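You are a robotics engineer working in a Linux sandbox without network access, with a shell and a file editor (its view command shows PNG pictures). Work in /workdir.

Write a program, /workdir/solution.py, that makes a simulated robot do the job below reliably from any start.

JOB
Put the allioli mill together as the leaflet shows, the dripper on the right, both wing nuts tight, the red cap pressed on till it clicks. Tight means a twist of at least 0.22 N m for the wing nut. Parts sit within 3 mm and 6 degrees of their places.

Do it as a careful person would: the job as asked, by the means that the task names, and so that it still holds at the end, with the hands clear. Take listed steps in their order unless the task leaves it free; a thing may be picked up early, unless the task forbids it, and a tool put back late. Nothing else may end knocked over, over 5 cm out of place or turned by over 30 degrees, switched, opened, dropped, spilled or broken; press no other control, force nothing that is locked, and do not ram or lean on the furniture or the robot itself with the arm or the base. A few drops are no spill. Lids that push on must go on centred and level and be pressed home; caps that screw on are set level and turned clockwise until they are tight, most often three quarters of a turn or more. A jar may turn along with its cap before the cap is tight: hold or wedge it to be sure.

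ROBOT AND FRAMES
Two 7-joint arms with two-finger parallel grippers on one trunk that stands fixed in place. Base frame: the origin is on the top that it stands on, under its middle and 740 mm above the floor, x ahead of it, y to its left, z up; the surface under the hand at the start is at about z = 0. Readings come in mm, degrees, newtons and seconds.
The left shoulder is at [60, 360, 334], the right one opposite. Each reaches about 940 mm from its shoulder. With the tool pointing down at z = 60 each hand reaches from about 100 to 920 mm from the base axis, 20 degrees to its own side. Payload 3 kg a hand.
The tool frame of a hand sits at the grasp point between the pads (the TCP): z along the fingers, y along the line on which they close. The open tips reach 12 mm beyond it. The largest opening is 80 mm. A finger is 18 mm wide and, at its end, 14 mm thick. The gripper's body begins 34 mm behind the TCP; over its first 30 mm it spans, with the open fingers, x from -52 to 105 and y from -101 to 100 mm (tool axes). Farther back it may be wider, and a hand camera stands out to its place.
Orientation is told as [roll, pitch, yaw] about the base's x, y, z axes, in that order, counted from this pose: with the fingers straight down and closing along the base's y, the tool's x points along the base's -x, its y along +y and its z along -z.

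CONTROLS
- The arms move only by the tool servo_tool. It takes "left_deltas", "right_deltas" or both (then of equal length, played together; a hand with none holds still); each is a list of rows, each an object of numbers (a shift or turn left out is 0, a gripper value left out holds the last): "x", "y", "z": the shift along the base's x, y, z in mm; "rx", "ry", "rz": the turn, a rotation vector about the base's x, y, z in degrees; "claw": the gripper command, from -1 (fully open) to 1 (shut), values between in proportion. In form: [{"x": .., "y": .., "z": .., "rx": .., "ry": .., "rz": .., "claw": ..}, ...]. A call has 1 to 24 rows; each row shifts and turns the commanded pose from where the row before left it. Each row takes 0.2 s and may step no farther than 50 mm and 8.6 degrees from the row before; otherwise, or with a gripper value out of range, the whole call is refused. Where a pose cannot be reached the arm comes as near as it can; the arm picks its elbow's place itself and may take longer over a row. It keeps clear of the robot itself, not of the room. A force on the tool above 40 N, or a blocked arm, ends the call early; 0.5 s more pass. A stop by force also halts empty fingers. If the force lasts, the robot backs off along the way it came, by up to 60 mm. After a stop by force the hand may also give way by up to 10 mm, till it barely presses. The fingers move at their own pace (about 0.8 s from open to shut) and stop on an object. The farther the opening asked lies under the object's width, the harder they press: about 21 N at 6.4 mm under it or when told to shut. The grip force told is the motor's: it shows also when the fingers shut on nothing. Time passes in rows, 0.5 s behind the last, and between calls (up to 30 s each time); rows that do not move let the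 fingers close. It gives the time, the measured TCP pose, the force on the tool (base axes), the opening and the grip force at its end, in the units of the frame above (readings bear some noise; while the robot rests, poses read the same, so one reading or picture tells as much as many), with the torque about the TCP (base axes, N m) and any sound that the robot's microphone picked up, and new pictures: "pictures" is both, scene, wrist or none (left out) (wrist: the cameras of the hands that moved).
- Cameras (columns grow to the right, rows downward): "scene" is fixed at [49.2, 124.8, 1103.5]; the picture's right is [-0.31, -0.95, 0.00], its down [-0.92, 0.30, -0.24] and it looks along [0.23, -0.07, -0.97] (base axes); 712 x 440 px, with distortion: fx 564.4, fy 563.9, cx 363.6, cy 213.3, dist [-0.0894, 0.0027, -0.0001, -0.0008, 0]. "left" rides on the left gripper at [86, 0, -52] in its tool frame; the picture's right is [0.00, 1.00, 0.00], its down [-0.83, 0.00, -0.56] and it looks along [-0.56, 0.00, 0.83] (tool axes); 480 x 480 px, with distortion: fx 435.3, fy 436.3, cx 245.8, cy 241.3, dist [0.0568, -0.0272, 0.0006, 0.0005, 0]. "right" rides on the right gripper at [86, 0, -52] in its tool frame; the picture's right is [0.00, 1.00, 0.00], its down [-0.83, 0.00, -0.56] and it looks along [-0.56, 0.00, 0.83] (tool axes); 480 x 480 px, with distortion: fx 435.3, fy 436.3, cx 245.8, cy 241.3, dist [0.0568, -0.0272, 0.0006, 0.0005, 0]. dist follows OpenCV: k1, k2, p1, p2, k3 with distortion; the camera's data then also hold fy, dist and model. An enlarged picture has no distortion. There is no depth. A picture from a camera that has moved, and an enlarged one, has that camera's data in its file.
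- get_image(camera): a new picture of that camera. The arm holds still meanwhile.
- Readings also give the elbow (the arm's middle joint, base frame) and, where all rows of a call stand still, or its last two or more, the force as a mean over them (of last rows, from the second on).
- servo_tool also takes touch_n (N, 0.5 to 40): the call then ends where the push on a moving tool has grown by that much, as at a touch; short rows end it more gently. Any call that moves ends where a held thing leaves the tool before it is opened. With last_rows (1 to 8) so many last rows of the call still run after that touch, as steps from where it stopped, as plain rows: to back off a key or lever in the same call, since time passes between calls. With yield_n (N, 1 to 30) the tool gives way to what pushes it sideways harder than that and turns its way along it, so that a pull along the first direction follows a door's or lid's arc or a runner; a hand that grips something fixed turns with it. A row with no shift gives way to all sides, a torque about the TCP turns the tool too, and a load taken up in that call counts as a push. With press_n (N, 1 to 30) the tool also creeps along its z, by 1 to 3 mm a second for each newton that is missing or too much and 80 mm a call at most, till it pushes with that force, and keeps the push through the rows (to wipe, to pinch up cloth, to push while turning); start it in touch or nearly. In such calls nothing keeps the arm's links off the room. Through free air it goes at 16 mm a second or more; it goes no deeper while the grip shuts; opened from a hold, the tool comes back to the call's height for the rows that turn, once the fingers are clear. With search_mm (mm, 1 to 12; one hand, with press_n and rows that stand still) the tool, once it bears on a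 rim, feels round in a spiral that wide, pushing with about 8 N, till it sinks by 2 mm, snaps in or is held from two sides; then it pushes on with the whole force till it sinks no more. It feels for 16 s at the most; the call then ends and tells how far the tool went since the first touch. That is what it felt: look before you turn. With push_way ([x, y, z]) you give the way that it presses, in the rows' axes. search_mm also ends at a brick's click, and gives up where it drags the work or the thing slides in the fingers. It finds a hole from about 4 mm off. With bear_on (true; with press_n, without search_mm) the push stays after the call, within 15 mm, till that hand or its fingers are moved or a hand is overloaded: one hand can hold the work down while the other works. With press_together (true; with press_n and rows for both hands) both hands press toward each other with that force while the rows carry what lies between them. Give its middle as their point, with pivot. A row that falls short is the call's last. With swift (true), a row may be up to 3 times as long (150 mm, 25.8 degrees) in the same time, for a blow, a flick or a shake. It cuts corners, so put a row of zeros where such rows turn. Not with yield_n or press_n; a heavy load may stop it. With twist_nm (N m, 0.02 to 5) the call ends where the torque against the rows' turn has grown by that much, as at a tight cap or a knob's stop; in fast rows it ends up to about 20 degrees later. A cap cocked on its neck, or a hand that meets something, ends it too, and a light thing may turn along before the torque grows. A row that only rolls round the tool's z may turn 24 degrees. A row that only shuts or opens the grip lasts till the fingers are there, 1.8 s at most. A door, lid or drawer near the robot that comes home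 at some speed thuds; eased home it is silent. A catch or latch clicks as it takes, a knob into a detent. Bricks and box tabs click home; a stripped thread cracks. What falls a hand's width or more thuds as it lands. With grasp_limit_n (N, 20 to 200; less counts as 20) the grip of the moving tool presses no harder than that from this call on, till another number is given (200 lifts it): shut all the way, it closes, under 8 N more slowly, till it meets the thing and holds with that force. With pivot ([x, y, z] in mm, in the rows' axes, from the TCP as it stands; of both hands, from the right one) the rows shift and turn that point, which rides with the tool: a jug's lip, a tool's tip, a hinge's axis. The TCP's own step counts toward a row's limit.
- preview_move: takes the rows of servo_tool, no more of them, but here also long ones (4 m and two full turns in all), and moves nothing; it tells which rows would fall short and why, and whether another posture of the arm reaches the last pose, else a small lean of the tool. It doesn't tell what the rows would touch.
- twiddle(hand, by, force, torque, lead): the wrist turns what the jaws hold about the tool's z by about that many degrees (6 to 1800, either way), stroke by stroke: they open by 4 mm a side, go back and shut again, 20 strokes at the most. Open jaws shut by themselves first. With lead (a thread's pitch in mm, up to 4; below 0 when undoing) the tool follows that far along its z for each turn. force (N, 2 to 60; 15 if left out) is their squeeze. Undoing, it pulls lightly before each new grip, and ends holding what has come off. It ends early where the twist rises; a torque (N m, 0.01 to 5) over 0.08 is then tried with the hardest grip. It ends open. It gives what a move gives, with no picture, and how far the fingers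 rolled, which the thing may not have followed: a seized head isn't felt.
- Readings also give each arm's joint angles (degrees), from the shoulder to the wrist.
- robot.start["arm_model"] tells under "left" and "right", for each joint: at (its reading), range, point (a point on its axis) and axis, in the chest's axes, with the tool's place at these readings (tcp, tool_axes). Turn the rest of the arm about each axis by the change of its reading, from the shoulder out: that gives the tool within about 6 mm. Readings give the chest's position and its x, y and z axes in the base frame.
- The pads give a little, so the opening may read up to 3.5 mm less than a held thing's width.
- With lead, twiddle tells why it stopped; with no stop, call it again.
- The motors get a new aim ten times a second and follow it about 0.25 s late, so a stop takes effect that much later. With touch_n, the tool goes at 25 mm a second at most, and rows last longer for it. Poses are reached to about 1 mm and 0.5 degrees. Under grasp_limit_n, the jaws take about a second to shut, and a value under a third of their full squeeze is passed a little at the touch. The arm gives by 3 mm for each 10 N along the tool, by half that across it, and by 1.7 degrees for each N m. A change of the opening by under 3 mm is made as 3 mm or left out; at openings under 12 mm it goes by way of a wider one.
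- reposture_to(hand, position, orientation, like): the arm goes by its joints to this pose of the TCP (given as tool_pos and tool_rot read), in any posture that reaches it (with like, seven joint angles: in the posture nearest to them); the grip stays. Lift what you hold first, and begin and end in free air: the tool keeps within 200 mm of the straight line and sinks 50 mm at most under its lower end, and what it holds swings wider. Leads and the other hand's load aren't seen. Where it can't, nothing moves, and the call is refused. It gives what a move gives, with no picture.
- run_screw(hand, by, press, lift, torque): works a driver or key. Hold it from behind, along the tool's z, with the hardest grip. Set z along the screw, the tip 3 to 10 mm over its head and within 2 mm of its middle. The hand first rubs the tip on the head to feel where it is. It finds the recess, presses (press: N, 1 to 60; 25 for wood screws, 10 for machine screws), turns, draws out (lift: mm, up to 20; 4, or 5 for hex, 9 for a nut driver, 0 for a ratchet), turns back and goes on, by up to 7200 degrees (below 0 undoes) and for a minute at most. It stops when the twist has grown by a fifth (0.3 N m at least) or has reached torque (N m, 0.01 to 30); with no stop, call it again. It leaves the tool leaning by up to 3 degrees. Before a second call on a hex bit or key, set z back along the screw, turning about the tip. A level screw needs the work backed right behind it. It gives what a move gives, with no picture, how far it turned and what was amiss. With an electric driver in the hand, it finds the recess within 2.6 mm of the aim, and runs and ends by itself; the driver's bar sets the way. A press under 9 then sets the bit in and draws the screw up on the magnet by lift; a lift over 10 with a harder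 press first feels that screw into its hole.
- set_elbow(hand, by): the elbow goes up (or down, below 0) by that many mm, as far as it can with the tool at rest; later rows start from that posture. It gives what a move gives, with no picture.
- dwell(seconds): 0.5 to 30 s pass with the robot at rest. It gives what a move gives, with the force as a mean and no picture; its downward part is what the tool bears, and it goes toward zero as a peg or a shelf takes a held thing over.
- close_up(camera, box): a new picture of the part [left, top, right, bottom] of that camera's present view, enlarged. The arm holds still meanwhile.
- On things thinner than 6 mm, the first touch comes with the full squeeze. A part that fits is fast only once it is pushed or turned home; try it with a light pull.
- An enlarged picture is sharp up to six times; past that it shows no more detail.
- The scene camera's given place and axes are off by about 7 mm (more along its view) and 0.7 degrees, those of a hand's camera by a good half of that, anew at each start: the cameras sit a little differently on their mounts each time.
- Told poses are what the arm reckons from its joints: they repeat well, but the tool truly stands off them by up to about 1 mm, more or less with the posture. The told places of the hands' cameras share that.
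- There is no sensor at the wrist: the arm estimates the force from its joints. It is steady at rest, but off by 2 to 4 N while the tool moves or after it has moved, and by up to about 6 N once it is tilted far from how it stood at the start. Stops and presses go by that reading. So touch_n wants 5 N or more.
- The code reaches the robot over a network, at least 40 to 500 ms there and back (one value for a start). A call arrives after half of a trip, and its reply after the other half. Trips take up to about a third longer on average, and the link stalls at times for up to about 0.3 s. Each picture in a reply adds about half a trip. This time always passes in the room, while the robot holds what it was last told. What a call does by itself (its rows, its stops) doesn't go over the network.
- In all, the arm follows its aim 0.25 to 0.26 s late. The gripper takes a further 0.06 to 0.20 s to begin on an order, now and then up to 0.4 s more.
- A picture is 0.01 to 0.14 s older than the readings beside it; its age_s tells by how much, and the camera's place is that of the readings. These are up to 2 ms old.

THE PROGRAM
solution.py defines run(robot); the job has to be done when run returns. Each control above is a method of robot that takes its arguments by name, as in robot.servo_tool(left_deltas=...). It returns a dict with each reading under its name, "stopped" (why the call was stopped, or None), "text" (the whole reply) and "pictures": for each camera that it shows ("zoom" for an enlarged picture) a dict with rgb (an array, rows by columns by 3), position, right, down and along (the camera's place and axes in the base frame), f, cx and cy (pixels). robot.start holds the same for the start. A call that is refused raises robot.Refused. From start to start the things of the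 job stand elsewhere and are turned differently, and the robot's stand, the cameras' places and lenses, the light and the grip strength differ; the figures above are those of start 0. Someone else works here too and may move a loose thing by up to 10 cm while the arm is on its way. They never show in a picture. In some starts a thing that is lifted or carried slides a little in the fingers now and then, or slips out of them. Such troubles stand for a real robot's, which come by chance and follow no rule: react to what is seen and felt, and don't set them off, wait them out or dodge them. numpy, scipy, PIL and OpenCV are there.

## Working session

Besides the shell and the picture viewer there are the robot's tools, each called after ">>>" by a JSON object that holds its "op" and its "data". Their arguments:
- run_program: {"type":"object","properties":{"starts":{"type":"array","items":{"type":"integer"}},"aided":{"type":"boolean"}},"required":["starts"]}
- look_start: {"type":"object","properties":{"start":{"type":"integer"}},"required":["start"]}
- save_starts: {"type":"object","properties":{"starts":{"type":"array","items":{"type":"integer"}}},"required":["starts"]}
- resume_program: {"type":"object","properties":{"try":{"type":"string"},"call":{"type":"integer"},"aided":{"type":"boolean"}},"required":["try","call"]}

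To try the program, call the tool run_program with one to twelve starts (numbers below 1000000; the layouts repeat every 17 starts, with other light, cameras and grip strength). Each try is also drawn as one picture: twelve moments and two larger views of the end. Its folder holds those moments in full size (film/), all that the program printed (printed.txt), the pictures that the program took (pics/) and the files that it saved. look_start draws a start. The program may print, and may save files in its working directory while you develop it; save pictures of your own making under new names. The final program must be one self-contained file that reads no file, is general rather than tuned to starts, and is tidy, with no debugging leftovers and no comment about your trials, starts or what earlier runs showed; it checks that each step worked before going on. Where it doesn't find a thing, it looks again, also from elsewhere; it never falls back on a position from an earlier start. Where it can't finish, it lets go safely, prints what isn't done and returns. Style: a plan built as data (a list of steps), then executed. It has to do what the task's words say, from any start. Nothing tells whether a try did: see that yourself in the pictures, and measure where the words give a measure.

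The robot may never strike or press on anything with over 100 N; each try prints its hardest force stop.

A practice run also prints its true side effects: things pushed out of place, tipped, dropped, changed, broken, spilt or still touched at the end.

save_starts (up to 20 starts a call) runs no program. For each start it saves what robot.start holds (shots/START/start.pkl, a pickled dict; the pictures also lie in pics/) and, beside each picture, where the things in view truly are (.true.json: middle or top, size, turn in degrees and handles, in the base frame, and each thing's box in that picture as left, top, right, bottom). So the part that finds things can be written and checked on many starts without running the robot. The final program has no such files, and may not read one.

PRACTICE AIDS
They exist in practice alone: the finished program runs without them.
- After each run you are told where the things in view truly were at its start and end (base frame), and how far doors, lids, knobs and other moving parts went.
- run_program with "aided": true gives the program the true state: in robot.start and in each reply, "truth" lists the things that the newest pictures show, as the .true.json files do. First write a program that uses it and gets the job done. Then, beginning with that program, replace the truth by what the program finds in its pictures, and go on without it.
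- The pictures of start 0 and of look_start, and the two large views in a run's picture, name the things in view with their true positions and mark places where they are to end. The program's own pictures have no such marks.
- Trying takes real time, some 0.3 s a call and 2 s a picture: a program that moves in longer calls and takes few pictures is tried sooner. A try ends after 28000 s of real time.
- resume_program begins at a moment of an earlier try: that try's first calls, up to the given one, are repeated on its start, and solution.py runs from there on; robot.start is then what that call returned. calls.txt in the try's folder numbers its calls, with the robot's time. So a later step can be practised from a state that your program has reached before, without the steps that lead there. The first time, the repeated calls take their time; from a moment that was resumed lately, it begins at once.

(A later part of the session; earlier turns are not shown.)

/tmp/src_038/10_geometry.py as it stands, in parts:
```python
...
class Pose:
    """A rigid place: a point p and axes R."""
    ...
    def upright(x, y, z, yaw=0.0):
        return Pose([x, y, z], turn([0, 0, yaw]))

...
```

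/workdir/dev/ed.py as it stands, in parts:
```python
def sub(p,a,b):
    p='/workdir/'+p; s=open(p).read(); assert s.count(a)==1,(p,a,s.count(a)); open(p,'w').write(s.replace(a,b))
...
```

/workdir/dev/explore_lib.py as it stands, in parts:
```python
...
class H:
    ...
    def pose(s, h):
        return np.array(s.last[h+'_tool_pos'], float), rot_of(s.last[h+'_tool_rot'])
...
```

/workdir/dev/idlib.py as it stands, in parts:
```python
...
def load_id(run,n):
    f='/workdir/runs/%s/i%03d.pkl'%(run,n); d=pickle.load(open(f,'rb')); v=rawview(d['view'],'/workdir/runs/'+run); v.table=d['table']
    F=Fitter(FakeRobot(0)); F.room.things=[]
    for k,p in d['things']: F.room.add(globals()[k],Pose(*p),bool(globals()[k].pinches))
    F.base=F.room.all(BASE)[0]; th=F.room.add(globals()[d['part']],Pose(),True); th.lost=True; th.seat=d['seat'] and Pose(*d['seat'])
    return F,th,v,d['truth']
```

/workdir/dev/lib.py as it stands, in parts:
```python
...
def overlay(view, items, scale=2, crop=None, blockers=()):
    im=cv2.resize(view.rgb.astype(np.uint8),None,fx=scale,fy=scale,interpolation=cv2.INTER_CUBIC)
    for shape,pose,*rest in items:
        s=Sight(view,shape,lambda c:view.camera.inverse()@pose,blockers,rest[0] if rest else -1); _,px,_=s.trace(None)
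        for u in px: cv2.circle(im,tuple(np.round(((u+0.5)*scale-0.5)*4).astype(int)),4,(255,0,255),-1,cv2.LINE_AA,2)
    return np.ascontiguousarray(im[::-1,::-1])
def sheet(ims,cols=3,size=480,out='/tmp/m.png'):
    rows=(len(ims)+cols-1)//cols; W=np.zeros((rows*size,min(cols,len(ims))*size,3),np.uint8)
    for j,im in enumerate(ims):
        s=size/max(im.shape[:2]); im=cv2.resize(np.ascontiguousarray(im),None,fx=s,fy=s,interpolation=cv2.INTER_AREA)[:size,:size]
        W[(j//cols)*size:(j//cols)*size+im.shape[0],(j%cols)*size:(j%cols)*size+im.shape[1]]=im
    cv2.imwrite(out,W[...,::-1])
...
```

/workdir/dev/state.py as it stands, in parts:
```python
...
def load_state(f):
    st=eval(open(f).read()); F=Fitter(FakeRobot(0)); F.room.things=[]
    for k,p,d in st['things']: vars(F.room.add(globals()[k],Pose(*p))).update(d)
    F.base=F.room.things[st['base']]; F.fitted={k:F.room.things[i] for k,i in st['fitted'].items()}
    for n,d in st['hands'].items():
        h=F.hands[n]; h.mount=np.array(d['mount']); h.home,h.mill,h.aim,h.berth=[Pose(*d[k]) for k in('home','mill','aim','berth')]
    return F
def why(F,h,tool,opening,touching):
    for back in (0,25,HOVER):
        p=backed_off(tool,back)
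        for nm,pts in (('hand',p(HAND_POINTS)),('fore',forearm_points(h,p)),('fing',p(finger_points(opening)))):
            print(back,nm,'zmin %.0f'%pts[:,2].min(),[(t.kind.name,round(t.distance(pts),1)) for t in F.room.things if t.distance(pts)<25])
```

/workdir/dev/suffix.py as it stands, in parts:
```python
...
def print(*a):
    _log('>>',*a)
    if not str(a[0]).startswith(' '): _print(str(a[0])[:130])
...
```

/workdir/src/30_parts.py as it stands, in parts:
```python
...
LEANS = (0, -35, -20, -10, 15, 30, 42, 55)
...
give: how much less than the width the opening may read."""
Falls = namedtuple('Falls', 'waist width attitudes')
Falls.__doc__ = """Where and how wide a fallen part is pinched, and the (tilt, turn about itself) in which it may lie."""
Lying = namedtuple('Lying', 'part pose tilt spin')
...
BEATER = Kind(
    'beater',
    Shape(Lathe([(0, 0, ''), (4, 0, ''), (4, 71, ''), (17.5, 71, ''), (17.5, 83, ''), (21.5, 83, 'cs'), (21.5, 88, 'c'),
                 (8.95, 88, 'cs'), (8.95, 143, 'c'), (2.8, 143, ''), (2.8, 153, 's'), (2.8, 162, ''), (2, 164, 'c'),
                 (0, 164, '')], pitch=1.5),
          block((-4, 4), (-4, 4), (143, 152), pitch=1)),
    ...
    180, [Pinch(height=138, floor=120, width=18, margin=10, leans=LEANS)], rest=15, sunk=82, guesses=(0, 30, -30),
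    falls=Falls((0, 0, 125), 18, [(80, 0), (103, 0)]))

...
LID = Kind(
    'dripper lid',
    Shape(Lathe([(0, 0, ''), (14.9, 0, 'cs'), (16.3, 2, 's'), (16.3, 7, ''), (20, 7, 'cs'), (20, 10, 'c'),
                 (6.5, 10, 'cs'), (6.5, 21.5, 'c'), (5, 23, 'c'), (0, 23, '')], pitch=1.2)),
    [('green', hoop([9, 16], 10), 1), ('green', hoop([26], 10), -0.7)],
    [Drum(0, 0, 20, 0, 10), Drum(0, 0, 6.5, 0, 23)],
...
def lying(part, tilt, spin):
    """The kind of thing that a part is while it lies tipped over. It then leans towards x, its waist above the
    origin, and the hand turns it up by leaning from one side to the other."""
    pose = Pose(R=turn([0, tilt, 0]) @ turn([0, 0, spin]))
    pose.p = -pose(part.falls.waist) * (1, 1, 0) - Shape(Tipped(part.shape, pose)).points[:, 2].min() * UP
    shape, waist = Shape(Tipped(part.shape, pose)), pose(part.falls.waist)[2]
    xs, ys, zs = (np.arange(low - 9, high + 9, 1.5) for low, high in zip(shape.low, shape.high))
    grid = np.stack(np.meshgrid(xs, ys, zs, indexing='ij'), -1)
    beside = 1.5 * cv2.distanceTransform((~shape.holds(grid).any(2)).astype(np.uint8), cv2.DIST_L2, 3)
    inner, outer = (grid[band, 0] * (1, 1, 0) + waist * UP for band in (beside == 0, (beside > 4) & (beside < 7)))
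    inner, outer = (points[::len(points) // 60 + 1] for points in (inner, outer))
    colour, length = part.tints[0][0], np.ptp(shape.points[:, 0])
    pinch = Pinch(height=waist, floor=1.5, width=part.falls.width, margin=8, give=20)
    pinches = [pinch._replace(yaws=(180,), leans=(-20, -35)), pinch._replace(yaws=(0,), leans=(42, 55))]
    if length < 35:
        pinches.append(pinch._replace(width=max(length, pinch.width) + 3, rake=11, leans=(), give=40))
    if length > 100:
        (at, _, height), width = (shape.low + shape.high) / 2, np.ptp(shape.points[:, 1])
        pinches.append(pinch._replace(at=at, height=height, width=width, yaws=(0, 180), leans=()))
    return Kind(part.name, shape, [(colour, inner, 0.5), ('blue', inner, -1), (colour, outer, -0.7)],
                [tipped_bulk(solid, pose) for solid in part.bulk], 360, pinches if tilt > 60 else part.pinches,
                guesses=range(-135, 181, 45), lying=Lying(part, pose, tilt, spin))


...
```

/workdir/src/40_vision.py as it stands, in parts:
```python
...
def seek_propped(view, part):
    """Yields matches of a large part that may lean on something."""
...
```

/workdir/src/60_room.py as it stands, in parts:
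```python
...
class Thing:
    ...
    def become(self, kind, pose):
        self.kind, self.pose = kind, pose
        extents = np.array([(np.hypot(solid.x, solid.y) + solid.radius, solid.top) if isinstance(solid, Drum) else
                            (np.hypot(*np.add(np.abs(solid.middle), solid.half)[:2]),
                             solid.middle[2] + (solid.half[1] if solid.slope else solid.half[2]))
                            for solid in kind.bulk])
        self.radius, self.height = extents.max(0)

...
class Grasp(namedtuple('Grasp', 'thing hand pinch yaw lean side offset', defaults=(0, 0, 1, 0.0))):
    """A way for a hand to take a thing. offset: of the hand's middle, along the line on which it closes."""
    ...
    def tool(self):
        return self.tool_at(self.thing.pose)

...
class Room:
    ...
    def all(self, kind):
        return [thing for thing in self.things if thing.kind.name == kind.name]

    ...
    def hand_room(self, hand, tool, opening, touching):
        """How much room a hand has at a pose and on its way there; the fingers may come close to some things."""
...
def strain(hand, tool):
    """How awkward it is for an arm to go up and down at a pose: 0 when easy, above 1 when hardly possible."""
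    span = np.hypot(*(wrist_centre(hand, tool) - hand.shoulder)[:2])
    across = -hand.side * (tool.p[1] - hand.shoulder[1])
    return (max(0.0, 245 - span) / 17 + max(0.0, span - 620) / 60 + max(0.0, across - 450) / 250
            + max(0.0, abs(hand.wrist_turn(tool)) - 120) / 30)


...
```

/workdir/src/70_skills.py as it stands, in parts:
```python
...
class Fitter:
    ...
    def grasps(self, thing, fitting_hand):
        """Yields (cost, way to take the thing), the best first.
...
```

```bash
cd /workdir && cat dev/lib.py dev/idlib.py dev/state.py dev/ed.py dev/suffix.py dev/drops2.py dev/rec.sh; ls runs/040_start216 runs/040_start205 | head -80
```

```text
import glob, pickle, time, sys
for _f in sorted(glob.glob('/workdir/src/*.py')): exec(compile(open(_f).read(),_f,'exec'))
def loadview(f, mount=np.zeros(6), hand=None):
    r=pickle.load(open(f,'rb')); k,pic=list(r['pictures'].items())[0]; hand=hand or k; st=r['state']
    tool=Pose(st[hand+'_tool_pos'],Rotation.from_euler('xyz',st[hand+'_tool_rot'],degrees=True).as_matrix()@TOOL_DOWN)
    v=View(pic,mount,finger_places(tool,st[hand+'_opening'])); v.truth=r.get('truth'); v.tool=tool
    return v
def overlay(view, items, scale=2, crop=None, blockers=()):
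    im=cv2.resize(view.rgb.astype(np.uint8),None,fx=scale,fy=scale,interpolation=cv2.INTER_CUBIC)
    for shape,pose,*rest in items:
        s=Sight(view,shape,lambda c:view.camera.inverse()@pose,blockers,rest[0] if rest else -1); _,px,_=s.trace(None)
        for u in px: cv2.circle(im,tuple(np.round(((u+0.5)*scale-0.5)*4).astype(int)),4,(255,0,255),-1,cv2.LINE_AA,2)
    return np.ascontiguousarray(im[::-1,::-1])
def sheet(ims,cols=3,size=480,out='/tmp/m.png'):
    rows=(len(ims)+cols-1)//cols; W=np.zeros((rows*size,min(cols,len(ims))*size,3),np.uint8)
    for j,im in enumerate(ims):
        s=size/max(im.shape[:2]); im=cv2.resize(np.ascontiguousarray(im),None,fx=s,fy=s,interpolation=cv2.INTER_AREA)[:size,:size]
        W[(j//cols)*size:(j//cols)*size+im.shape[0],(j%cols)*size:(j%cols)*size+im.shape[1]]=im
    cv2.imwrite(out,W[...,::-1])
TRUE={'small yellow mortar':MORTAR,'splash ring':RING,'mill bridge':BRIDGE,'amber oil dripper':DRIPPER,'dripper lid':LID,'beater':BEATER,'green crank':CRANK,'wing nut':NUT,'red hub cap':CAP,'allioli mill leaflet':LEAFLET,'beater holder':HOLDER}
def true_pose(th):
    p=Pose.upright(*th['centre'][:2],th['foot_top_z'][0],th['yaw'])
    return p.nudged([23.9,0,0,0,0,0]) if th['name']=='green crank' else p
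def rawview(raw,folder):
    f,pic,mount,p,Rm,op=raw; pic=dict(pic); pic['rgb']=cv2.imread(folder+'/'+f)[...,::-1]
    v=View(pic,mount,finger_places(Pose(p,Rm),op)); v.tool=Pose(p,Rm); v.opening=op; return v
def shape_of(n):
    v=globals()[n]; return v.shape if isinstance(v,Kind) else v
def loadfit(f):
    import os
    d=pickle.load(open(f,'rb')); fo=os.path.dirname(f) or '.'
    d['views']=[rawview(r,fo) for r in d['views']]; d['name']=d['shape']; d['shape']=shape_of(d['shape']); d['pose']=Pose(*d['pose'])
    d['blockers']=[(shape_of(n),Pose(p,Rm)) for n,p,Rm in d['blockers'] if n!='x']; d['about']=d['about'] and Pose(*d['about']); return d
def refit(d,**k):
    a=dict(views=d['views'],shape=d['shape'],pose=d['pose'],spread=d['spread'],blockers=d['blockers'],sunk=d['sunk'],about=d['about']); a.update(k); return fit(**a)
def truth_of(d,word): return [(t['centre'],t['yaw'],t['tilt'],t['foot_top_z']) for t in d['truth'] or [] if word in t['name']]
exec(open('/workdir/dev/state.py').read())
def load_id(run,n):
    f='/workdir/runs/%s/i%03d.pkl'%(run,n); d=pickle.load(open(f,'rb')); v=rawview(d['view'],'/workdir/runs/'+run); v.table=d['table']
    F=Fitter(FakeRobot(0)); F.room.things=[]
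    for k,p in d['things']: F.room.add(globals()[k],Pose(*p),bool(globals()[k].pinches))
    F.base=F.room.all(BASE)[0]; th=F.room.add(globals()[d['part']],Pose(),True); th.lost=True; th.seat=d['seat'] and Pose(*d['seat'])
    return F,th,v,d['truth']
exec(open('/workdir/dev/plan_test.py').read().split("if __name__")[0])
def load_state(f):
    st=eval(open(f).read()); F=Fitter(FakeRobot(0)); F.room.things=[]
    for k,p,d in st['things']: vars(F.room.add(globals()[k],Pose(*p))).update(d)
    F.base=F.room.things[st['base']]; F.fitted={k:F.room.things[i] for k,i in st['fitted'].items()}
    for n,d in st['hands'].items():
        h=F.hands[n]; h.mount=np.array(d['mount']); h.home,h.mill,h.aim,h.berth=[Pose(*d[k]) for k in('home','mill','aim','berth')]
    return F
def why(F,h,tool,opening,touching):
    for back in (0,25,HOVER):
        p=backed_off(tool,back)
        for nm,pts in (('hand',p(HAND_POINTS)),('fore',forearm_points(h,p)),('fing',p(finger_points(opening)))):
            print(back,nm,'zmin %.0f'%pts[:,2].min(),[(t.kind.name,round(t.distance(pts),1)) for t in F.room.things if t.distance(pts)<25])
def sub(p,a,b):
    p='/workdir/'+p; s=open(p).read(); assert s.count(a)==1,(p,a,s.count(a)); open(p,'w').write(s.replace(a,b))
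def between(p,a,b,new):
    p='/workdir/'+p; s=open(p).read(); i=s.index(a); j=s.index(b,i) if b else len(s); open(p,'w').write(s[:i]+new+s[j:])
G,S,P,V,A,R,K,L='src/10_geometry.py src/20_solids.py src/30_parts.py src/40_vision.py src/50_arm.py src/60_room.py src/70_skills.py src/80_plan.py'.split()


# ======== dev only
import pickle as _pk, time as _tm, os as _os, traceback as _tb
_LOG=open('log.txt','w'); _N=[0]; _ST={'t':0,'truth':None,'call':0,'pic':0}
def _log(*a):
    _LOG.write('[%3d %5.0f] '%(_ST['call'],_ST['t'])+' '.join(str(x) for x in a)+'\n'); _LOG.flush()
_print=print
def print(*a):
    _log('>>',*a)
    if not str(a[0]).startswith(' '): _print(str(a[0])[:130])
def _r(v,n=1): return np.round(np.asarray(v,float),n).tolist()
_fit=fit; _QUIET=[0]
def _overlay(view,shape,pose,blockers,sunk,name):
    im=cv2.resize(view.rgb.astype(np.uint8),None,fx=1.5,fy=1.5,interpolation=cv2.INTER_CUBIC)
    s=Sight(view,shape,lambda c:view.camera.inverse()@pose,blockers,sunk); _,px,_=s.trace(None)
    for u in px: cv2.circle(im,tuple(np.round(((u+0.5)*1.5-0.5)*4).astype(int)),3,(255,0,255),-1,cv2.LINE_AA,2)
    cv2.imwrite(name,im[::-1,::-1,::-1],[1,88])
def _name(shape):
    return next((k for k,v in globals().items() if (isinstance(v,Kind) and v.shape is shape) or v is shape),'x')
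def fit(views, shape, pose, spread, blockers=(), sunk=-1.0, about=None):
    m=_fit(views,shape,pose,spread,blockers,sunk,about)
    if not _QUIET[0]:
        _N[0]+=1; nm=_name(shape); ab=about or pose
        _overlay(views[-1],shape,m.pose,blockers,sunk,'f%03d_%s.jpg'%(_N[0],nm))
        _pk.dump(dict(views=[v.raw for v in views],shape=nm,pose=(pose.p,pose.R),spread=spread,blockers=[(_name(s),p.p,p.R) for s,p in blockers],sunk=sunk,about=about and (about.p,about.R),truth=_ST['truth']),open('f%03d.pkl'%_N[0],'wb'))
        _log('  fit f%03d'%_N[0],nm,'p',_r(m.pose.p),'yaw %.1f tilt %.1f'%(m.pose.yaw,m.pose.tilt),'d',_r(ab.R.T@(m.pose.p-pose.p)),_r(ab.R.T@turn_vector(m.pose.R@pose.R.T)),'sup %.2f n %d'%(m.support,m.seen))
    return m
_align=align
def align(sights,spread):
    c=_align(sights,spread)
    if len(spread)>6:
        _N[0]+=1; _pk.dump(dict(views=[s.view.raw for s in sights],base=[(p.p,p.R) for p in [sights[0].view.told@sights[0].placing(np.zeros(len(spread)))]][0],change=c),open('c%03d.pkl'%_N[0],'wb'))
        _log('  calib support',_r([s.support(c)[0] for s in sights],2))
    return c
_seek=seek
def seek(views,kind,*a,**k):
    _QUIET[0]+=1; t=_tm.time(); ms=_seek(views,kind,*a,**k); _QUIET[0]-=1
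    if not _QUIET[0]: _log('  seek',kind.name,[(_r(m.pose.p),round(m.pose.yaw),round(m.support,2)) for m in ms],'%.1fs'%(_tm.time()-t))
    return ms
_view=Hand.view
def _v(self,picture,table=None):
    v=_view(self,picture,table); v.raw=(_ST['picfile'],{k:x for k,x in picture.items() if k!='rgb'},self.mount.copy(),self.pose.p,self.pose.R,self.opening); return v
Hand.view=_v
class _Spy:
    def __init__(s,r): s.r=r; s.start=r.start; s.Refused=r.Refused
    def __getattr__(s,n):
        def f(**k):
            rep=getattr(s.r,n)(**k); _ST['call']+=1
            if rep.get('truth'): _ST['truth']=rep['truth']
            if 't' in rep: _ST['t']=rep['t']
            for c,p in (rep.get('pictures') or {}).items():
                _ST['pic']+=1; _ST['picfile']='p%03d.png'%_ST['pic']; cv2.imwrite(_ST['picfile'],np.asarray(p['rgb'])[...,::-1])
            h=k.get('hand') or ('left' if 'left_deltas' in k else 'right')
            extra=[l for l in rep['text'].split('\n') if not re.match(r'(t:|head pan|left_|right_|chest|left joints|right joints|taken)',l)]
            opts={a:b for a,b in k.items() if 'deltas' not in a and a not in('position','orientation','like','push_way')}
            if n=='preview_move':
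                if 'fall short' in rep['text']: _log('   preview',h,rep['text'][:170].replace('\n',' '))
            elif h+'_tool_pos' in rep and 'camera' not in k:
                _log('   ',n[:5],h[0],len(k.get(h+'_deltas',[])),opts or '',rep[h+'_tool_pos'],rep[h+'_tool_rot'],'F',rep[h+'_ft_force'],'Mz',rep[h+'_moment'][2],'op',rep[h+'_opening'],[round(x) for x in rep[h+'_joint angles']] if len(k.get(h+'_deltas',[0]*9))>8 else '','STOP' if rep['stopped'] else '',' | '.join(extra)[:400].replace('stopped: stopped in','').replace('the force on the tool changed by as much as was asked; the commanded pose now lies on the row\'s line, as far along as the tool got','touch'))
            return rep
        return f
def _wrap(cls,name,show):
    g=getattr(cls,name)
    def f(self,*a,**k):
        t=_tm.time(); r=g(self,*a,**k); _log(' '+name,show(self,r,*a),'%.1fs'%(_tm.time()-t)); return r
    setattr(cls,name,f)
_wrap(Fitter,'calibrate',lambda s,r,h:(h.name,_r(h.mount,2),_r(h.mill.p,2),round(h.mill.yaw,2)))
_wrap(Fitter,'approach',lambda s,g,*a:(g.thing.kind.name,g.hand.name,g.thing.kind.lying and g.thing.kind.lying[2:],'pinch',g.thing.kind.pinches.index(g.pinch),'yaw',round(hand_yaw(g.tool)),'lean',g.lean,'open',g.opening,'room %.1f strain %.2f'%(s.room.hand_room(g.hand,g.tool,g.opening,[g.thing]),strain(g.hand,g.tool))))
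def _P(p): return p and (p.p.tolist(),p.R.tolist())
_KN={id(v):k for k,v in list(globals().items()) if isinstance(v,Kind)}
def _dump(F,name):
    st=dict(call=_ST['call'],things=[(_KN[id(part_of(t.kind))],_P(t.pose),{k:v for k,v in vars(t).items() if k not in('kind','pose') and isinstance(v,(bool,int,float))}) for t in F.room.things],fitted={k:F.room.things.index(t) for k,t in F.fitted.items()},base=F.room.things.index(F.base),
        hands={n:dict(mount=h.mount.tolist(),home=_P(h.home),berth=_P(h.berth),mill=_P(h.mill),aim=_P(h.aim)) for n,h in F.hands.items()})
    open('state_%s.txt'%name.replace(' ','_'),'w').write(repr(st))
def _restore(F,st):
    F.room.things=[]
    for k,p,d in st['things']: vars(F.room.add(globals()[k],Pose(*p))).update(d)
    F.room.all(MAST) or F.room.add(MAST,Pose())
    F.base=F.room.things[st['base']]; F.fitted={k:F.room.things[i] for k,i in st['fitted'].items()}
    for n,d in st['hands'].items():
        h=F.hands[n]; h.mount=np.array(d['mount']); h.home,h.mill,h.aim,h.berth=[Pose(*d[k]) for k in('home','mill','aim','berth')]; h.grasp=Grasp(None,h,NUT.pinches[0])
    _ST['call']=st['call']
_perform=Fitter.perform
def _pf(self,action,step):
    _log('>>',step.name); _dump(self,step.name); r=_perform(self,action,step)
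    w={'splash ring':'ring','left wing nut':'nut','right wing nut':'nut','left nut tight':'nut','right nut tight':'nut','red cap':'cap','dripper':'oil dripper'}.get(step.name,step.name)
    if _ST['truth']: _log('  TRUE',[(t['centre'][:2],t['foot_top_z'][0],t['yaw'],t['tilt']) for t in _ST['truth'] if t['name'].endswith(w)])
    return r
Fitter.perform=_pf
_run=run
def run(robot):
    try: _run(_Spy(robot))
    except Exception: _log(_tb.format_exc()); _print(_tb.format_exc()[-400:])
_recover=Fitter.recover
def _rc(self):
    _log('  RECOVER; last text:',[h.reply['stopped'] for h in self.hands.values() if h.reply['stopped']]); _recover(self)
    if _ST['truth']: _log('  TRUTH',[(t['name'][-6:],t['centre'],t['yaw'],t['tilt']) for t in _ST['truth'] if t['tilt']>3])
Fitter.recover=_rc
_identify=Fitter.identify
def _idf(self,thing,view):
    t=_tm.time(); _QUIET[0]+=1; rr=_identify(self,thing,view); r=rr and rr[0]; _QUIET[0]-=1; _N[0]+=1; k=part_of(thing.kind)
    w={'splash ring':'ring','dripper':'oil dripper'}.get(k.name,k.name.split()[-1])
    tr=[(x['centre'],x['foot_top_z'][0],x['yaw'],x['tilt']) for x in _ST['truth'] or [] if x['name'].endswith(w)]
    _pk.dump(dict(view=view.raw,table=view.table,part=_KN[id(k)],seat=_P(thing.seat),truth=tr,things=[(_KN[id(part_of(x.kind))],_P(x.pose)) for x in self.room.things if x is not thing and not x.lost]),open('i%03d.pkl'%_N[0],'wb'))
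    if r: _overlay(view,r[0].shape,r[1].pose,(),-1,'i%03d.jpg'%_N[0])
    _log('  identify i%03d'%_N[0],k.name,r and (r[0].lying and r[0].lying[2:],_r(r[1].pose.p),round(r[1].pose.yaw),round(r[1].pose.tilt),round(float(r[1].support),2)),'%.0fs'%(_tm.time()-t),'true',[x for x in tr if x[3]>20 or x[0][2]<100]); return rr
Fitter.identify=_idf
# drop test: opens the fingers somewhere on the way
_DROP=dict(_DROPS); _RNG=np.random.default_rng(); _carry=Fitter.carry
def _dc(self,hand,pose,above):
    nm=hand.load.kind.name
    if _DROP.get(nm,0)>0 and not hand.load.kind.lying and hand.pose.p[2]<200:
        tool=pose@hand.grip.inverse(); route=self.room.route(hand,tool.raised(above),then=[tool])
        if route:
            poses=hand.way(route,30.0,8.0); k=min(len(poses)-2,int(_RNG.integers(*_ROWS))); _DROP[nm]-=1
            rows=rows_through(poses[:k+2]); rows[-2].update(claw_row(min(80,hand.opening+14)))
            hand.play(rows+[{'z':0.0}]*5,poses[k+1])
            _log('  DROPPED',nm,'at',_r(hand.pose.p),k,len(poses)); raise Trouble('test drop')
    return _carry(self,hand,pose,above)
Fitter.carry=_dc
PLAN=[s for s in PLAN if type(s) is not Tighten][:globals().get('_LAST',99)]
#!/bin/bash
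# rec.sh RUN: the story from the first drop on
cd /workdir; sed -n '/DROPPED\|left the tool; the commanded pose is now the measured one$/,$p' runs/$1*/log.txt | grep -E ">>|DROPPED|identify|approach|STOP heard" | grep -v -E "short|CHECK" | sed -e 's/np.float64//g; s/, /,/g; s/  */ /g; s/wing nut/nut/g; s/.pinch.,/p/; s/.yaw.,/y/; s/.lean.,/l/; s/.open.,//' | cut -c1-${W:-170} | head -${2:-60}
runs/040_start205:
c001.pkl
c002.pkl
calls.txt
f003.pkl
f003_MORTAR.jpg
f004.pkl
f004_RING.jpg
f005.pkl
f005_BRIDGE.jpg
f006.pkl
f006_MORTAR.jpg
f007.pkl
f007_MORTAR.jpg
f008.pkl
f008_MORTAR.jpg
f009.pkl
f009_MORTAR.jpg
f010.pkl
f010_MORTAR.jpg
f011.pkl
f011_BASE.jpg
f012.pkl
f012_MORTAR.jpg
f013.pkl
f013_RING.jpg
f014.pkl
f014_BRIDGE.jpg
f015.pkl
f015_RING.jpg
f016.pkl
f016_RING.jpg
f017.pkl
f017_BRIDGE.jpg
f020.pkl
f020_RING.jpg
f021.pkl
f021_RING.jpg
f022.pkl
f022_RING.jpg
f023.pkl
f023_RING.jpg
f024.pkl
f024_RING.jpg
f025.pkl
f025_MORTAR.jpg
f026.pkl
f026_RING.jpg
f027.pkl
f027_BRIDGE.jpg
f028.pkl
f028_BRIDGE.jpg
f029.pkl
f029_BRIDGE.jpg
f030.pkl
f030_BRIDGE.jpg
f033.pkl
f033_BRIDGE.jpg
f034.pkl
f034_BRIDGE.jpg
f035.pkl
f035_BRIDGE.jpg
f036.pkl
f036_BRIDGE.jpg
f039.pkl
f039_BRIDGE.jpg
f040.pkl
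f040_BRIDGE.jpg
f041.pkl
f041_BRIDGE.jpg
f044.pkl
f044_BRIDGE.jpg
f045.pkl
f045_BRIDGE.jpg
f046.pkl
f046_BRIDGE.jpg
f047.pkl
f047_BRIDGE.jpg
f050.pkl
f050_BRIDGE.jpg
```

```bash
cd /workdir && grep -v "^   " runs/040_start216/printed.txt | head -60; grep ">>" runs/040_start216/log.txt | tail -60 | cut -c1-200
```

```text
splash ring: test drop
right wing nut: the right hand was stopped: stopped in row 6 (right hand): the held thing left the tool; the commanded pose is now
beater: test drop
beater: the beater is out of reach
beater: the beater is out of reach
beater: the beater is out of reach
beater: the beater is out of reach
beater: the beater is out of reach
beater: the beater is out of reach
beater: the beater is out of reach
beater: the beater is out of reach
beater: the beater is out of reach
gave up at the step "beater"
Not done: beater, dripper
[ 34    57] >> mortar
[ 56    92] >>    short 1.1
[ 60    95] >>    CHECK [ 0.5 -0.1  0. ] 0.3 0.0
[ 60    95] >> splash ring
[ 78   123] >> splash ring: test drop
[105   160] >>    short -0.1
[109   163] >>    CHECK [-0.1 -0.2 -0.4] 0.3 0.0
[109   163] >> bridge
[132   202] >>    short -0.3
[136   205] >>    CHECK [ 0.4 -0.3 -0.3] 0.1 -0.1
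[136   205] >> left wing nut
[194   296] >>    short 5.3
[200   306] >>    CHECK [-1.5 -0.8 -0.5] 1.0 -126.8
[200   306] >> right wing nut
[249   387] >> right wing nut: the right hand was stopped: stopped in row 6 (right hand): the held thing left the tool; the commanded pose is now the measured one
[358   660] >>    short 0.6
[362   664] >>    CHECK [-0.1 -0.1 -0.1] 0.2 74.9
[362   664] >> beater
[377   688] >> beater: test drop
[387   719] >> beater: the beater is out of reach
[394   727] >> beater: the beater is out of reach
[401   736] >> beater: the beater is out of reach
[408   744] >> beater: the beater is out of reach
[415   752] >> beater: the beater is out of reach
[422   760] >> beater: the beater is out of reach
[429   768] >> beater: the beater is out of reach
[436   776] >> beater: the beater is out of reach
[443   785] >> beater: the beater is out of reach
[443   785] >> gave up at the step "beater"
[443   785] >> Not done: beater, dripper
```

```bash
cd /workdir && sed -n '/beater: test drop/,/\[394/p' runs/040_start216/log.txt | cut -c1-260 | head -50; cat dev/plan_test.py | head -30
```

```text
[377   688] >> beater: test drop
[377   688]   RECOVER; last text: []
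[378   689]     servo r 1  [348.5, -104.0, 324.9] [0.0, 0.1, 83.0] F [1.3, 0.0, 0.2] Mz -0.01 op 0.0   
[378   689]   TRUTH [('beater', [209.0, -218.0, 21.0], 176.0, 79)]
[380   693]     servo r 15  [379.4, -301.0, 411.0] [0.1, 33.8, 0.2] F [0.9, 1.9, 0.6] Mz 0.04 op 0.0 [-1, -20, 8, 125, 6, 108, 5]  
[381   695]     servo r 1  [379.4, -300.8, 410.9] [0.1, 33.8, 0.3] F [1.0, 2.0, 0.7] Mz 0.07 op 79.8   
[382   695]   fit f164 DRIPPER p [418.4, -124.9, 16.0] yaw 0.0 tilt 0.0 d [-0.2, 0.5, 0.0] [0.0, 0.0, 0.0] sup 0.98 n 178
[382   695]   fit f165 LID p [300.5, -295.0, 0.0] yaw 0.0 tilt 0.0 d [-0.4, -0.2, 0.0] [0.0, 0.0, 0.0] sup 0.00 n 265
[382   695]   fit f166 CRANK p [404.9, -410.4, 0.0] yaw -129.1 tilt 0.0 d [-0.3, -0.1, 0.0] [0.0, 0.0, 0.2] sup 0.83 n 399
[382   695]   fit f167 CAP p [139.0, -194.5, 0.0] yaw 0.0 tilt 0.0 d [-0.1, 0.2, 0.0] [0.0, 0.0, 0.0] sup 0.71 n 152
[382   695]   identify i168 beater ((80, 0), [205.2, -262.8, 0.4], -94, 2, 0.91) 12s true [([212.0, -218.0, 21.0], -17.0, 176.0, 78)]
[383   695]   identify i169 beater ((80, 0), [207.3, -263.0, 3.0], -93, 2, 0.91) 6s true [([212.0, -218.0, 21.0], -17.0, 176.0, 78)]
[383   695]   identify i170 dripper lid (None, [249.4, -306.7, 0.0], 0, 0, 0.93) 6s true [([251.0, -305.0, 12.0], 0.0, -131.0, 0)]
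[384   695]   identify i171 dripper lid (None, [249.7, -306.3, 0.0], 0, 0, 0.89) 2s true [([251.0, -305.0, 12.0], 0.0, -131.0, 0)]
[386   719]     servo r 8  [340.0, -509.9, 450.5] [0.3, 33.8, 0.3] F [2.2, 2.9, -0.8] Mz 0.12 op 79.8   
[387   719]    preview left left hand would fall short: row 5, 6, 7, 8 (row 5: the arm would meet the other arm; short by 27.0 mm and 4.0 degrees; another posture of the arm reaches the last pose)
[387   719] >> beater: the beater is out of reach
[387   719]   RECOVER; last text: []
[387   719]   TRUTH [('beater', [212.0, -218.0, 21.0], 176.0, 78)]
[389   723]     servo r 8  [379.4, -300.9, 411.3] [0.0, 33.9, 0.3] F [0.3, -0.1, -0.8] Mz 0.05 op 79.8   
[390   724]     servo r 1  [379.3, -301.1, 411.3] [0.1, 33.8, 0.3] F [0.5, 0.0, -0.9] Mz 0.07 op 79.8   
[391   724]   fit f172 x p [206.7, -263.3, 3.2] yaw -93.5 tilt 1.8 d [0.3, -0.6, 0.2] [-0.5, -0.1, -0.1] sup 0.94 n 356
[391   724]   fit f173 DRIPPER p [418.5, -124.8, 16.0] yaw 0.0 tilt 0.0 d [0.1, 0.1, 0.0] [0.0, 0.0, 0.0] sup 0.97 n 178
[391   724]   fit f174 LID p [249.5, -306.7, 0.0] yaw 0.0 tilt 0.0 d [-0.2, -0.3, 0.0] [0.0, 0.0, 0.0] sup 0.95 n 256
[391   724]   fit f175 CRANK p [405.0, -410.4, 0.0] yaw -129.1 tilt 0.0 d [-0.0, 0.0, 0.0] [0.0, 0.0, -0.0] sup 0.82 n 400
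[391   724]   fit f176 CAP p [138.9, -194.3, 0.0] yaw 0.0 tilt 0.0 d [-0.1, 0.2, 0.0] [0.0, 0.0, 0.0] sup 0.76 n 152
[393   727]     servo r 8  [339.8, -509.8, 450.6] [0.2, 33.8, -0.2] F [1.2, 2.8, -0.9] Mz 0.1 op 79.8   
[394   727]    preview left left hand would fall short: row 5, 6, 7, 8 (row 5: the arm would meet the other arm; short by 27.0 mm and 4.0 degrees; another posture of the arm reaches the last pose)
exec(open('/workdir/dev/lib.py').read())
import json
class FakeRobot:
    Refused=KeyError
    def __init__(s,n): s.start=pickle.load(open(f'/workdir/shots/{n}/start.pkl','rb'))
def layout(n):
    th={}
    for f in glob.glob(f'/workdir/shots/{n}/pics/*.true.json'):
        for t in json.load(open(f))['things']: th[(t['name'],tuple(t['centre']))]=t
    F=Fitter(FakeRobot(n)); F.base=F.room.add(BASE,Pose.upright(300,100 if n in(0,11) else 0,0,-90))
    for t in th.values():
        k=BRIDGE_REST if t['name']=='bridge rest' else TRUE[t['name']]; F.room.add(k,true_pose(t),bool(k.pinches))
    return F
def desc(F,th,h):
    c,g=next(F.grasps(th,h),(None,None))
    if not g: return 99,'NONE'
    return c,'%s%s%d/%d%s(%.1f r%.0f)'%('' if serves(g,h) else '*',g.hand.name[0],th.kind.pinches.index(g.pinch),g.lean,'R' if g.offset else '',c,F.room.hand_room(g.hand,g.tool,g.opening,[th]))
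if __name__=='__main__':
  for n in map(int,sys.argv[1:]) if sys.argv[1:] else range(17):
    F=layout(n); F0=layout(n); out=[]
    for step in PLAN:
        if type(step) is not Mount: continue
        c=[t for t in F.room.all(step.kind) if t.loose]
        if not c: continue
        th=c[0]; h=F.hands[step.hand]; c,d=desc(F,th,h)
        if c>2 and step.hand=='right':
            c0,d0=desc(F0,F0.room.things[F.room.things.index(th)],F0.hands[step.hand])
            if c0<c-0.5: d+='<early '+d0+'>'
        if c>1.2 or 'early' in d: out.append(step.kind.name.split()[-1][:4]+':'+d)
        under=F.fitted[step.onto] if step.onto in F.fitted else F.base
```

```bash
cd /workdir && cat > /tmp/t.py <<'E'
exec(open('/workdir/dev/idlib.py').read())
F=load_state('/workdir/runs/040_start216/state_beater.txt')
b=F.room.all(BEATER)[0]; k=lying(BEATER,80,0); b.become(k,Pose.upright(206.7,-263.3,1,-93.5))
F.room.all(LID)[0].pose=Pose([249.5,-306.7,0])
print(k.pinches)
for i,(c,g) in enumerate(islice(F.grasps(b,F.hands['right']),80)):
    print(round(c,2),g.hand.name,k.pinches.index(g.pinch),g.yaw,g.lean,round(strain(g.hand,g.tool),2),round(F.room.hand_room(g.hand,g.tool,g.opening,[b]),1),np.round(g.tool.p))
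    if c==np.inf: break
for h in F.hands.values():
  for yaw in (0,180):
    for lean in LEANS:
        g=Grasp(b,h,k.pinches[2],yaw,lean); print(h.name,yaw,lean,round(strain(h,g.tool),2),round(F.room.hand_room(h,g.tool,g.opening,[b]),1))
g=Grasp(b,F.hands['right'],k.pinches[2],0,0); why(F,g.hand,g.tool,g.opening,[b])
E
python /tmp/t.py
```

```text
[Pinch(height=np.float64(28.46659015177355), floor=1.5, width=18, margin=8, yaws=(180,), at=0.0, rim=0.0, slant=0.0, rake=0.0, leans=(-20, -35), give=20), Pinch(height=np.float64(28.46659015177355), floor=1.5, width=18, margin=8, yaws=(0,), at=0.0, rim=0.0, slant=0.0, rake=0.0, leans=(42, 55), give=20)]
6.63 left 1 0 -10 0.69 7.9 [ 207. -263.   29.]
6.69 left 1 0 -20 0.69 10.1 [ 207. -263.   29.]
8.64 left 0 180 15 1.75 10.4 [ 207. -263.   29.]
11.54 left 0 180 30 1.75 3.2 [ 207. -263.   29.]Traceback (most recent call last):
  File "/tmp/t.py", line 12, in <module>
    g=Grasp(b,h,k.pinches[2],yaw,lean); print(h.name,yaw,lean,round(strain(h,g.tool),2),round(F.room.hand_room(h,g.tool,g.opening,[b]),1))
                ~~~~~~~~~^^^
IndexError: list index out of range
```

```bash
cd /workdir && cat > /tmp/t.py <<'E'
exec(open('/workdir/dev/idlib.py').read())
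F=load_state('/workdir/runs/040_start216/state_beater.txt')
b=F.room.all(BEATER)[0]; k=lying(BEATER,80,0)
at,_,hh=k.lying.pose([0,0,82])
k.pinches.append(k.pinches[0]._replace(at=at,height=hh,width=43,yaws=(0,180),leans=()))
b.become(k,Pose.upright(206.7,-263.3,1,-93.5))
F.room.all(LID)[0].pose=Pose([249.5,-306.7,0])
print(k.pinches[2])
for i,(c,g) in enumerate(islice(F.grasps(b,F.hands['right']),80)):
    print(round(c,2),g.hand.name,k.pinches.index(g.pinch),g.yaw,g.lean,round(strain(g.hand,g.tool),2),round(F.room.hand_room(g.hand,g.tool,g.opening,[b]),1),np.round(g.tool.p))
    if c==np.inf: break
for h in F.hands.values():
  for yaw in (0,180):
    print(h.name,yaw,[(lean,round(strain(h,g.tool),2),round(F.room.hand_room(h,g.tool,g.opening,[b]),1)) for lean in LEANS for g in [Grasp(b,h,k.pinches[2],yaw,lean)]])
E
python /tmp/t.py | sed 's/np.float64//g'
```

```text
Pinch(height=(20.99971851209554), floor=1.5, width=43, margin=8, yaws=(0, 180), at=(-42.346733379524935), rim=0.0, slant=0.0, rake=0.0, leans=(), give=20)
5.86 left 2 0 0 0.52 11.8 [ 209. -221.   22.]
6.26 left 2 0 -10 0.52 10.1 [ 209. -221.   22.]
6.63 left 1 0 -10 0.69 7.9 [ 207. -263.   29.]
6.66 left 2 0 -20 0.52 8.2 [ 209. -221.   22.]
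6.69 left 1 0 -20 0.69 10.1 [ 207. -263.   29.]
8.2 left 2 180 0 1.62 11.8 [ 209. -221.   22.]
8.64 left 0 180 15 1.75 10.4 [ 207. -263.   29.]
8.82 left 2 180 15 1.62 8.9 [ 209. -221.   22.]
10.65 right 2 180 30 2.12 4.8 [ 209. -221.   22.]
11.34 left 2 180 -10 1.62 2.7 [ 209. -221.   22.]
11.54 left 0 180 30 1.75 3.2 [ 207. -263.   29.]
left 0 [(0, (0.52), (11.8)), (-35, (0.52), (-21.2)), (-20, (0.52), (8.2)), (-10, (0.52), (10.1)), (15, (0.52), (1.3)), (30, (0.56), (-34.9)), (42, (1.29), (-72.6)), (55, (2.03), (-73.5))]
left 180 [(0, (1.62), (11.8)), (-35, (1.97), (-49.7)), (-20, (1.62), (-8.8)), (-10, (1.62), (2.7)), (15, (1.62), (8.9)), (30, (1.62), (-23.3)), (42, (1.62), (-30.7)), (55, (1.62), (-42.6))]
right 0 [(0, (9.55), (-34.2)), (-35, (3.08), (-3.4)), (-20, (6.03), (8.2)), (-10, (7.89), (-24.3)), (15, (11.54), (-81.0)), (30, (12.8), (-79.8)), (42, (13.25), (-78.3)), (55, (13.1), (-77.8))]
right 180 [(0, (7.6), (-34.2)), (-35, (11.1), (-79.9)), (-20, (10.09), (-83.1)), (-10, (9.0), (-73.8)), (15, (5.03), (-8.0)), (30, (2.12), (4.8)), (42, 0.0, (-10.2)), (55, 0.0, (-15.5))]
```

```bash
cd /workdir && python - <<'E'
exec(open('/workdir/dev/ed.py').read())
sub(P,'''Falls = namedtuple('Falls', 'waist width attitudes')
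Falls.__doc__ = """Where and how wide a fallen part is pinched, and the (tilt, turn about itself) in which it may lie."""''','''Falls = namedtuple('Falls', 'waist width attitudes spares', defaults=((),))
Falls.__doc__ = """Where and how wide a fallen part is pinched, and the (tilt, turn about itself) in which it may lie.
spares: other (point, width) by which it can at least be moved."""''')
sub(P,"falls=Falls((0, 0, 125), 18, [(80, 0), (103, 0)]))","falls=Falls((0, 0, 125), 18, [(80, 0), (103, 0)], [((0, 0, 82), 43)]))")
sub(P,'''    if length > 100:
        (at, _, height), width = (shape.low + shape.high) / 2, np.ptp(shape.points[:, 1])
''','''    for point, width in part.falls.spares:
        at, _, height = pose(point)
''')
sub(P,"if length < 35:","if length < 45:")
E
sed -n '/beater: test drop/,$p' runs/040_start205/log.txt | grep -E ">>|DROPPED|identify|approach|TRUTH" | sed 's/np.float64//g' | cut -c1-200 | head -30; grep DROPPED runs/040_start205/log.txt
```

```text
[332   461] >> beater: test drop
[333   463]   TRUTH [('beater', [363.0, -118.0, 38.0], -179.0, 71)]
[337   467]   identify i133 beater ((80, 0), [379.5, -69.7, 0.1], 70, 1, 0.64) 18s true [([363.0, -118.0, 38.0], -18.0, -179.0, 71)]
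[338   467]   identify i134 beater [] 20s true [([363.0, -118.0, 38.0], -18.0, -179.0, 71)]
[339   467]   identify i135 beater [] 12s true [([363.0, -118.0, 38.0], -18.0, -179.0, 71)]
[340   467]   identify i136 beater [] 11s true [([363.0, -118.0, 38.0], -18.0, -179.0, 71)]
[344   506]   identify i141 beater ((80, 0), [375.5, -70.4, -0.1], 70, 1, 0.73) 19s true [([363.0, -118.0, 38.0], -18.0, -179.0, 71)]
[345   506]   identify i142 beater [] 7s true [([363.0, -118.0, 38.0], -18.0, -179.0, 71)]
[346   506]   identify i143 beater [] 11s true [([363.0, -118.0, 38.0], -18.0, -179.0, 71)]
[350   538]   identify i148 beater ((80, 0), [359.7, 30.3, 15.9], -101, 5, 0.67) 12s true [([363.0, -118.0, 38.0], -18.0, -179.0, 71)]
[351   538]   identify i149 beater [] 10s true [([363.0, -118.0, 38.0], -18.0, -179.0, 71)]
[352   538]   identify i150 beater [] 13s true [([363.0, -118.0, 38.0], -18.0, -179.0, 71)]
[353   538]   identify i151 beater ((80, 0), [383.3, -70.5, -0.3], 67, 1, 0.57) 9s true [([363.0, -118.0, 38.0], -18.0, -179.0, 71)]
[357   583]   identify i154 beater ((80, 0), [376.0, -76.5, 0.1], 69, 3, 0.56) 13s true [([363.0, -118.0, 38.0], -18.0, -179.0, 71)]
[358   583]   identify i155 beater [] 8s true [([363.0, -118.0, 38.0], -18.0, -179.0, 71)]
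[362   606]   identify i158 beater ((80, 0), [384.1, -78.5, -0.0], 66, 1, 0.78) 18s true [([363.0, -118.0, 38.0], -18.0, -179.0, 71)]
[363   606]   identify i159 beater [] 13s true [([363.0, -118.0, 38.0], -18.0, -179.0, 71)]
[364   606]   identify i160 beater [] 4s true [([363.0, -118.0, 38.0], -18.0, -179.0, 71)]
[368   639]   identify i164 beater [] 6s true [([363.0, -118.0, 38.0], -18.0, -179.0, 71)]
[375   654]   identify i166 beater ((80, 0), [376.5, -86.2, 0.2], 70, 2, 0.73) 14s true [([363.0, -118.0, 38.0], -18.0, -179.0, 71)]
[376   654]   identify i167 beater ((103, 0), [301.6, -3.1, 120.0], 119, 8, 0.58) 8s true [([363.0, -118.0, 38.0], -18.0, -179.0, 71)]
[382   682]   identify i171 beater [] 5s true [([363.0, -118.0, 38.0], -18.0, -179.0, 71)]
[388   694]   identify i172 beater ((80, 0), [383.0, -87.8, 0.6], 65, 0, 0.74) 13s true [([363.0, -118.0, 38.0], -18.0, -179.0, 71)]
[389   694]   identify i173 beater [] 11s true [([363.0, -118.0, 38.0], -18.0, -179.0, 71)]
[390   694]   identify i174 beater [] 5s true [([363.0, -118.0, 38.0], -18.0, -179.0, 71)]
[394   726]   identify i175 beater ((80, 0), [237.2, -57.1, 15.8], -111, 2, 0.66) 10s true [([363.0, -118.0, 38.0], -18.0, -179.0, 71)]
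[395   726]   identify i176 beater [] 9s true [([363.0, -118.0, 38.0], -18.0, -179.0, 71)]
[396   726]   identify i177 beater [] 4s true [([363.0, -118.0, 38.0], -18.0, -179.0, 71)]
[400   753]   identify i178 beater ((80, 0), [556.4, 263.4, 0.4], 86, 8, 0.64) 12s true [([363.0, -118.0, 38.0], -18.0, -179.0, 71)]
[401   753]   identify i179 beater [] 4s true [([363.0, -118.0, 38.0], -18.0, -179.0, 71)]
[ 77   104]   DROPPED splash ring at [371.8, 285.9, 196.0] 8 24
[122   160]   DROPPED bridge at [299.5, 10.7, 180.7] 12 15
[161   223]   DROPPED bridge at [359.8, 174.3, 167.5] 11 20
[332   461]   DROPPED beater at [389.1, -199.4, 304.2] 7 19
```

```bash
cd /workdir && cat > /tmp/t.py <<'E'
exec(open('/workdir/dev/idlib.py').read())
ims=[]
for n in (133,134,141,142,158,159,172,173):
    F,th,v,tr=load_id('040_start205',n); k=lying(BEATER,80,0); t=time.time()
    ms=list(seek_propped(v,k))
    print(n,[(np.round(m.pose(k.lying.pose([0,0,82]))).tolist(),round(m.pose.yaw),round((m.pose@k.lying.pose).tilt),round(float(m.support),2),m.seen) for m in ms],round(time.time()-t,1))
    ims.append(overlay(v,[(k.shape,m.pose) for m in ms[:2]]))
print(tr)
sheet(ims,4,400)
E
python /tmp/t.py
```

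```text
133 [([362.0, -120.0, 45.0], 69, 70, 0.28, 178), ([386.0, -54.0, 39.0], -109, 60, 0.67, 252)] 1.7
134 [([363.0, -118.0, 42.0], 68, 71, 0.22, 183), ([364.0, -105.0, 11.0], 65, 68, 0.17, 243)] 1.6
141 [([253.0, -34.0, 42.0], -89, 101, 0.23, 360), ([259.0, -45.0, 26.0], -44, 63, 0.45, 355)] 1.9
142 [([363.0, -116.0, 38.0], 68, 70, 0.2, 363), ([382.0, -56.0, 31.0], -103, 60, 0.13, 356)] 1.9
158 [([342.0, 13.0, 45.0], -179, 98, 0.0, 326), ([284.0, 48.0, 23.0], -104, 72, 0.44, 357)] 1.8
159 [([363.0, -116.0, 37.0], 68, 71, 0.19, 356), ([330.0, -91.0, 27.0], 93, 68, 0.23, 319)] 1.8
172 [([312.0, 12.0, 33.0], -144, 82, 0.0, 365), ([356.0, 54.0, 28.0], 145, 74, 0.0, 357)] 2.0
173 [([328.0, -114.0, 46.0], 92, 74, 0.21, 340), ([364.0, -118.0, 38.0], 68, 71, 0.1, 353)] 1.8
[([363.0, -118.0, 38.0], -18.0, -179.0, 71)]
```

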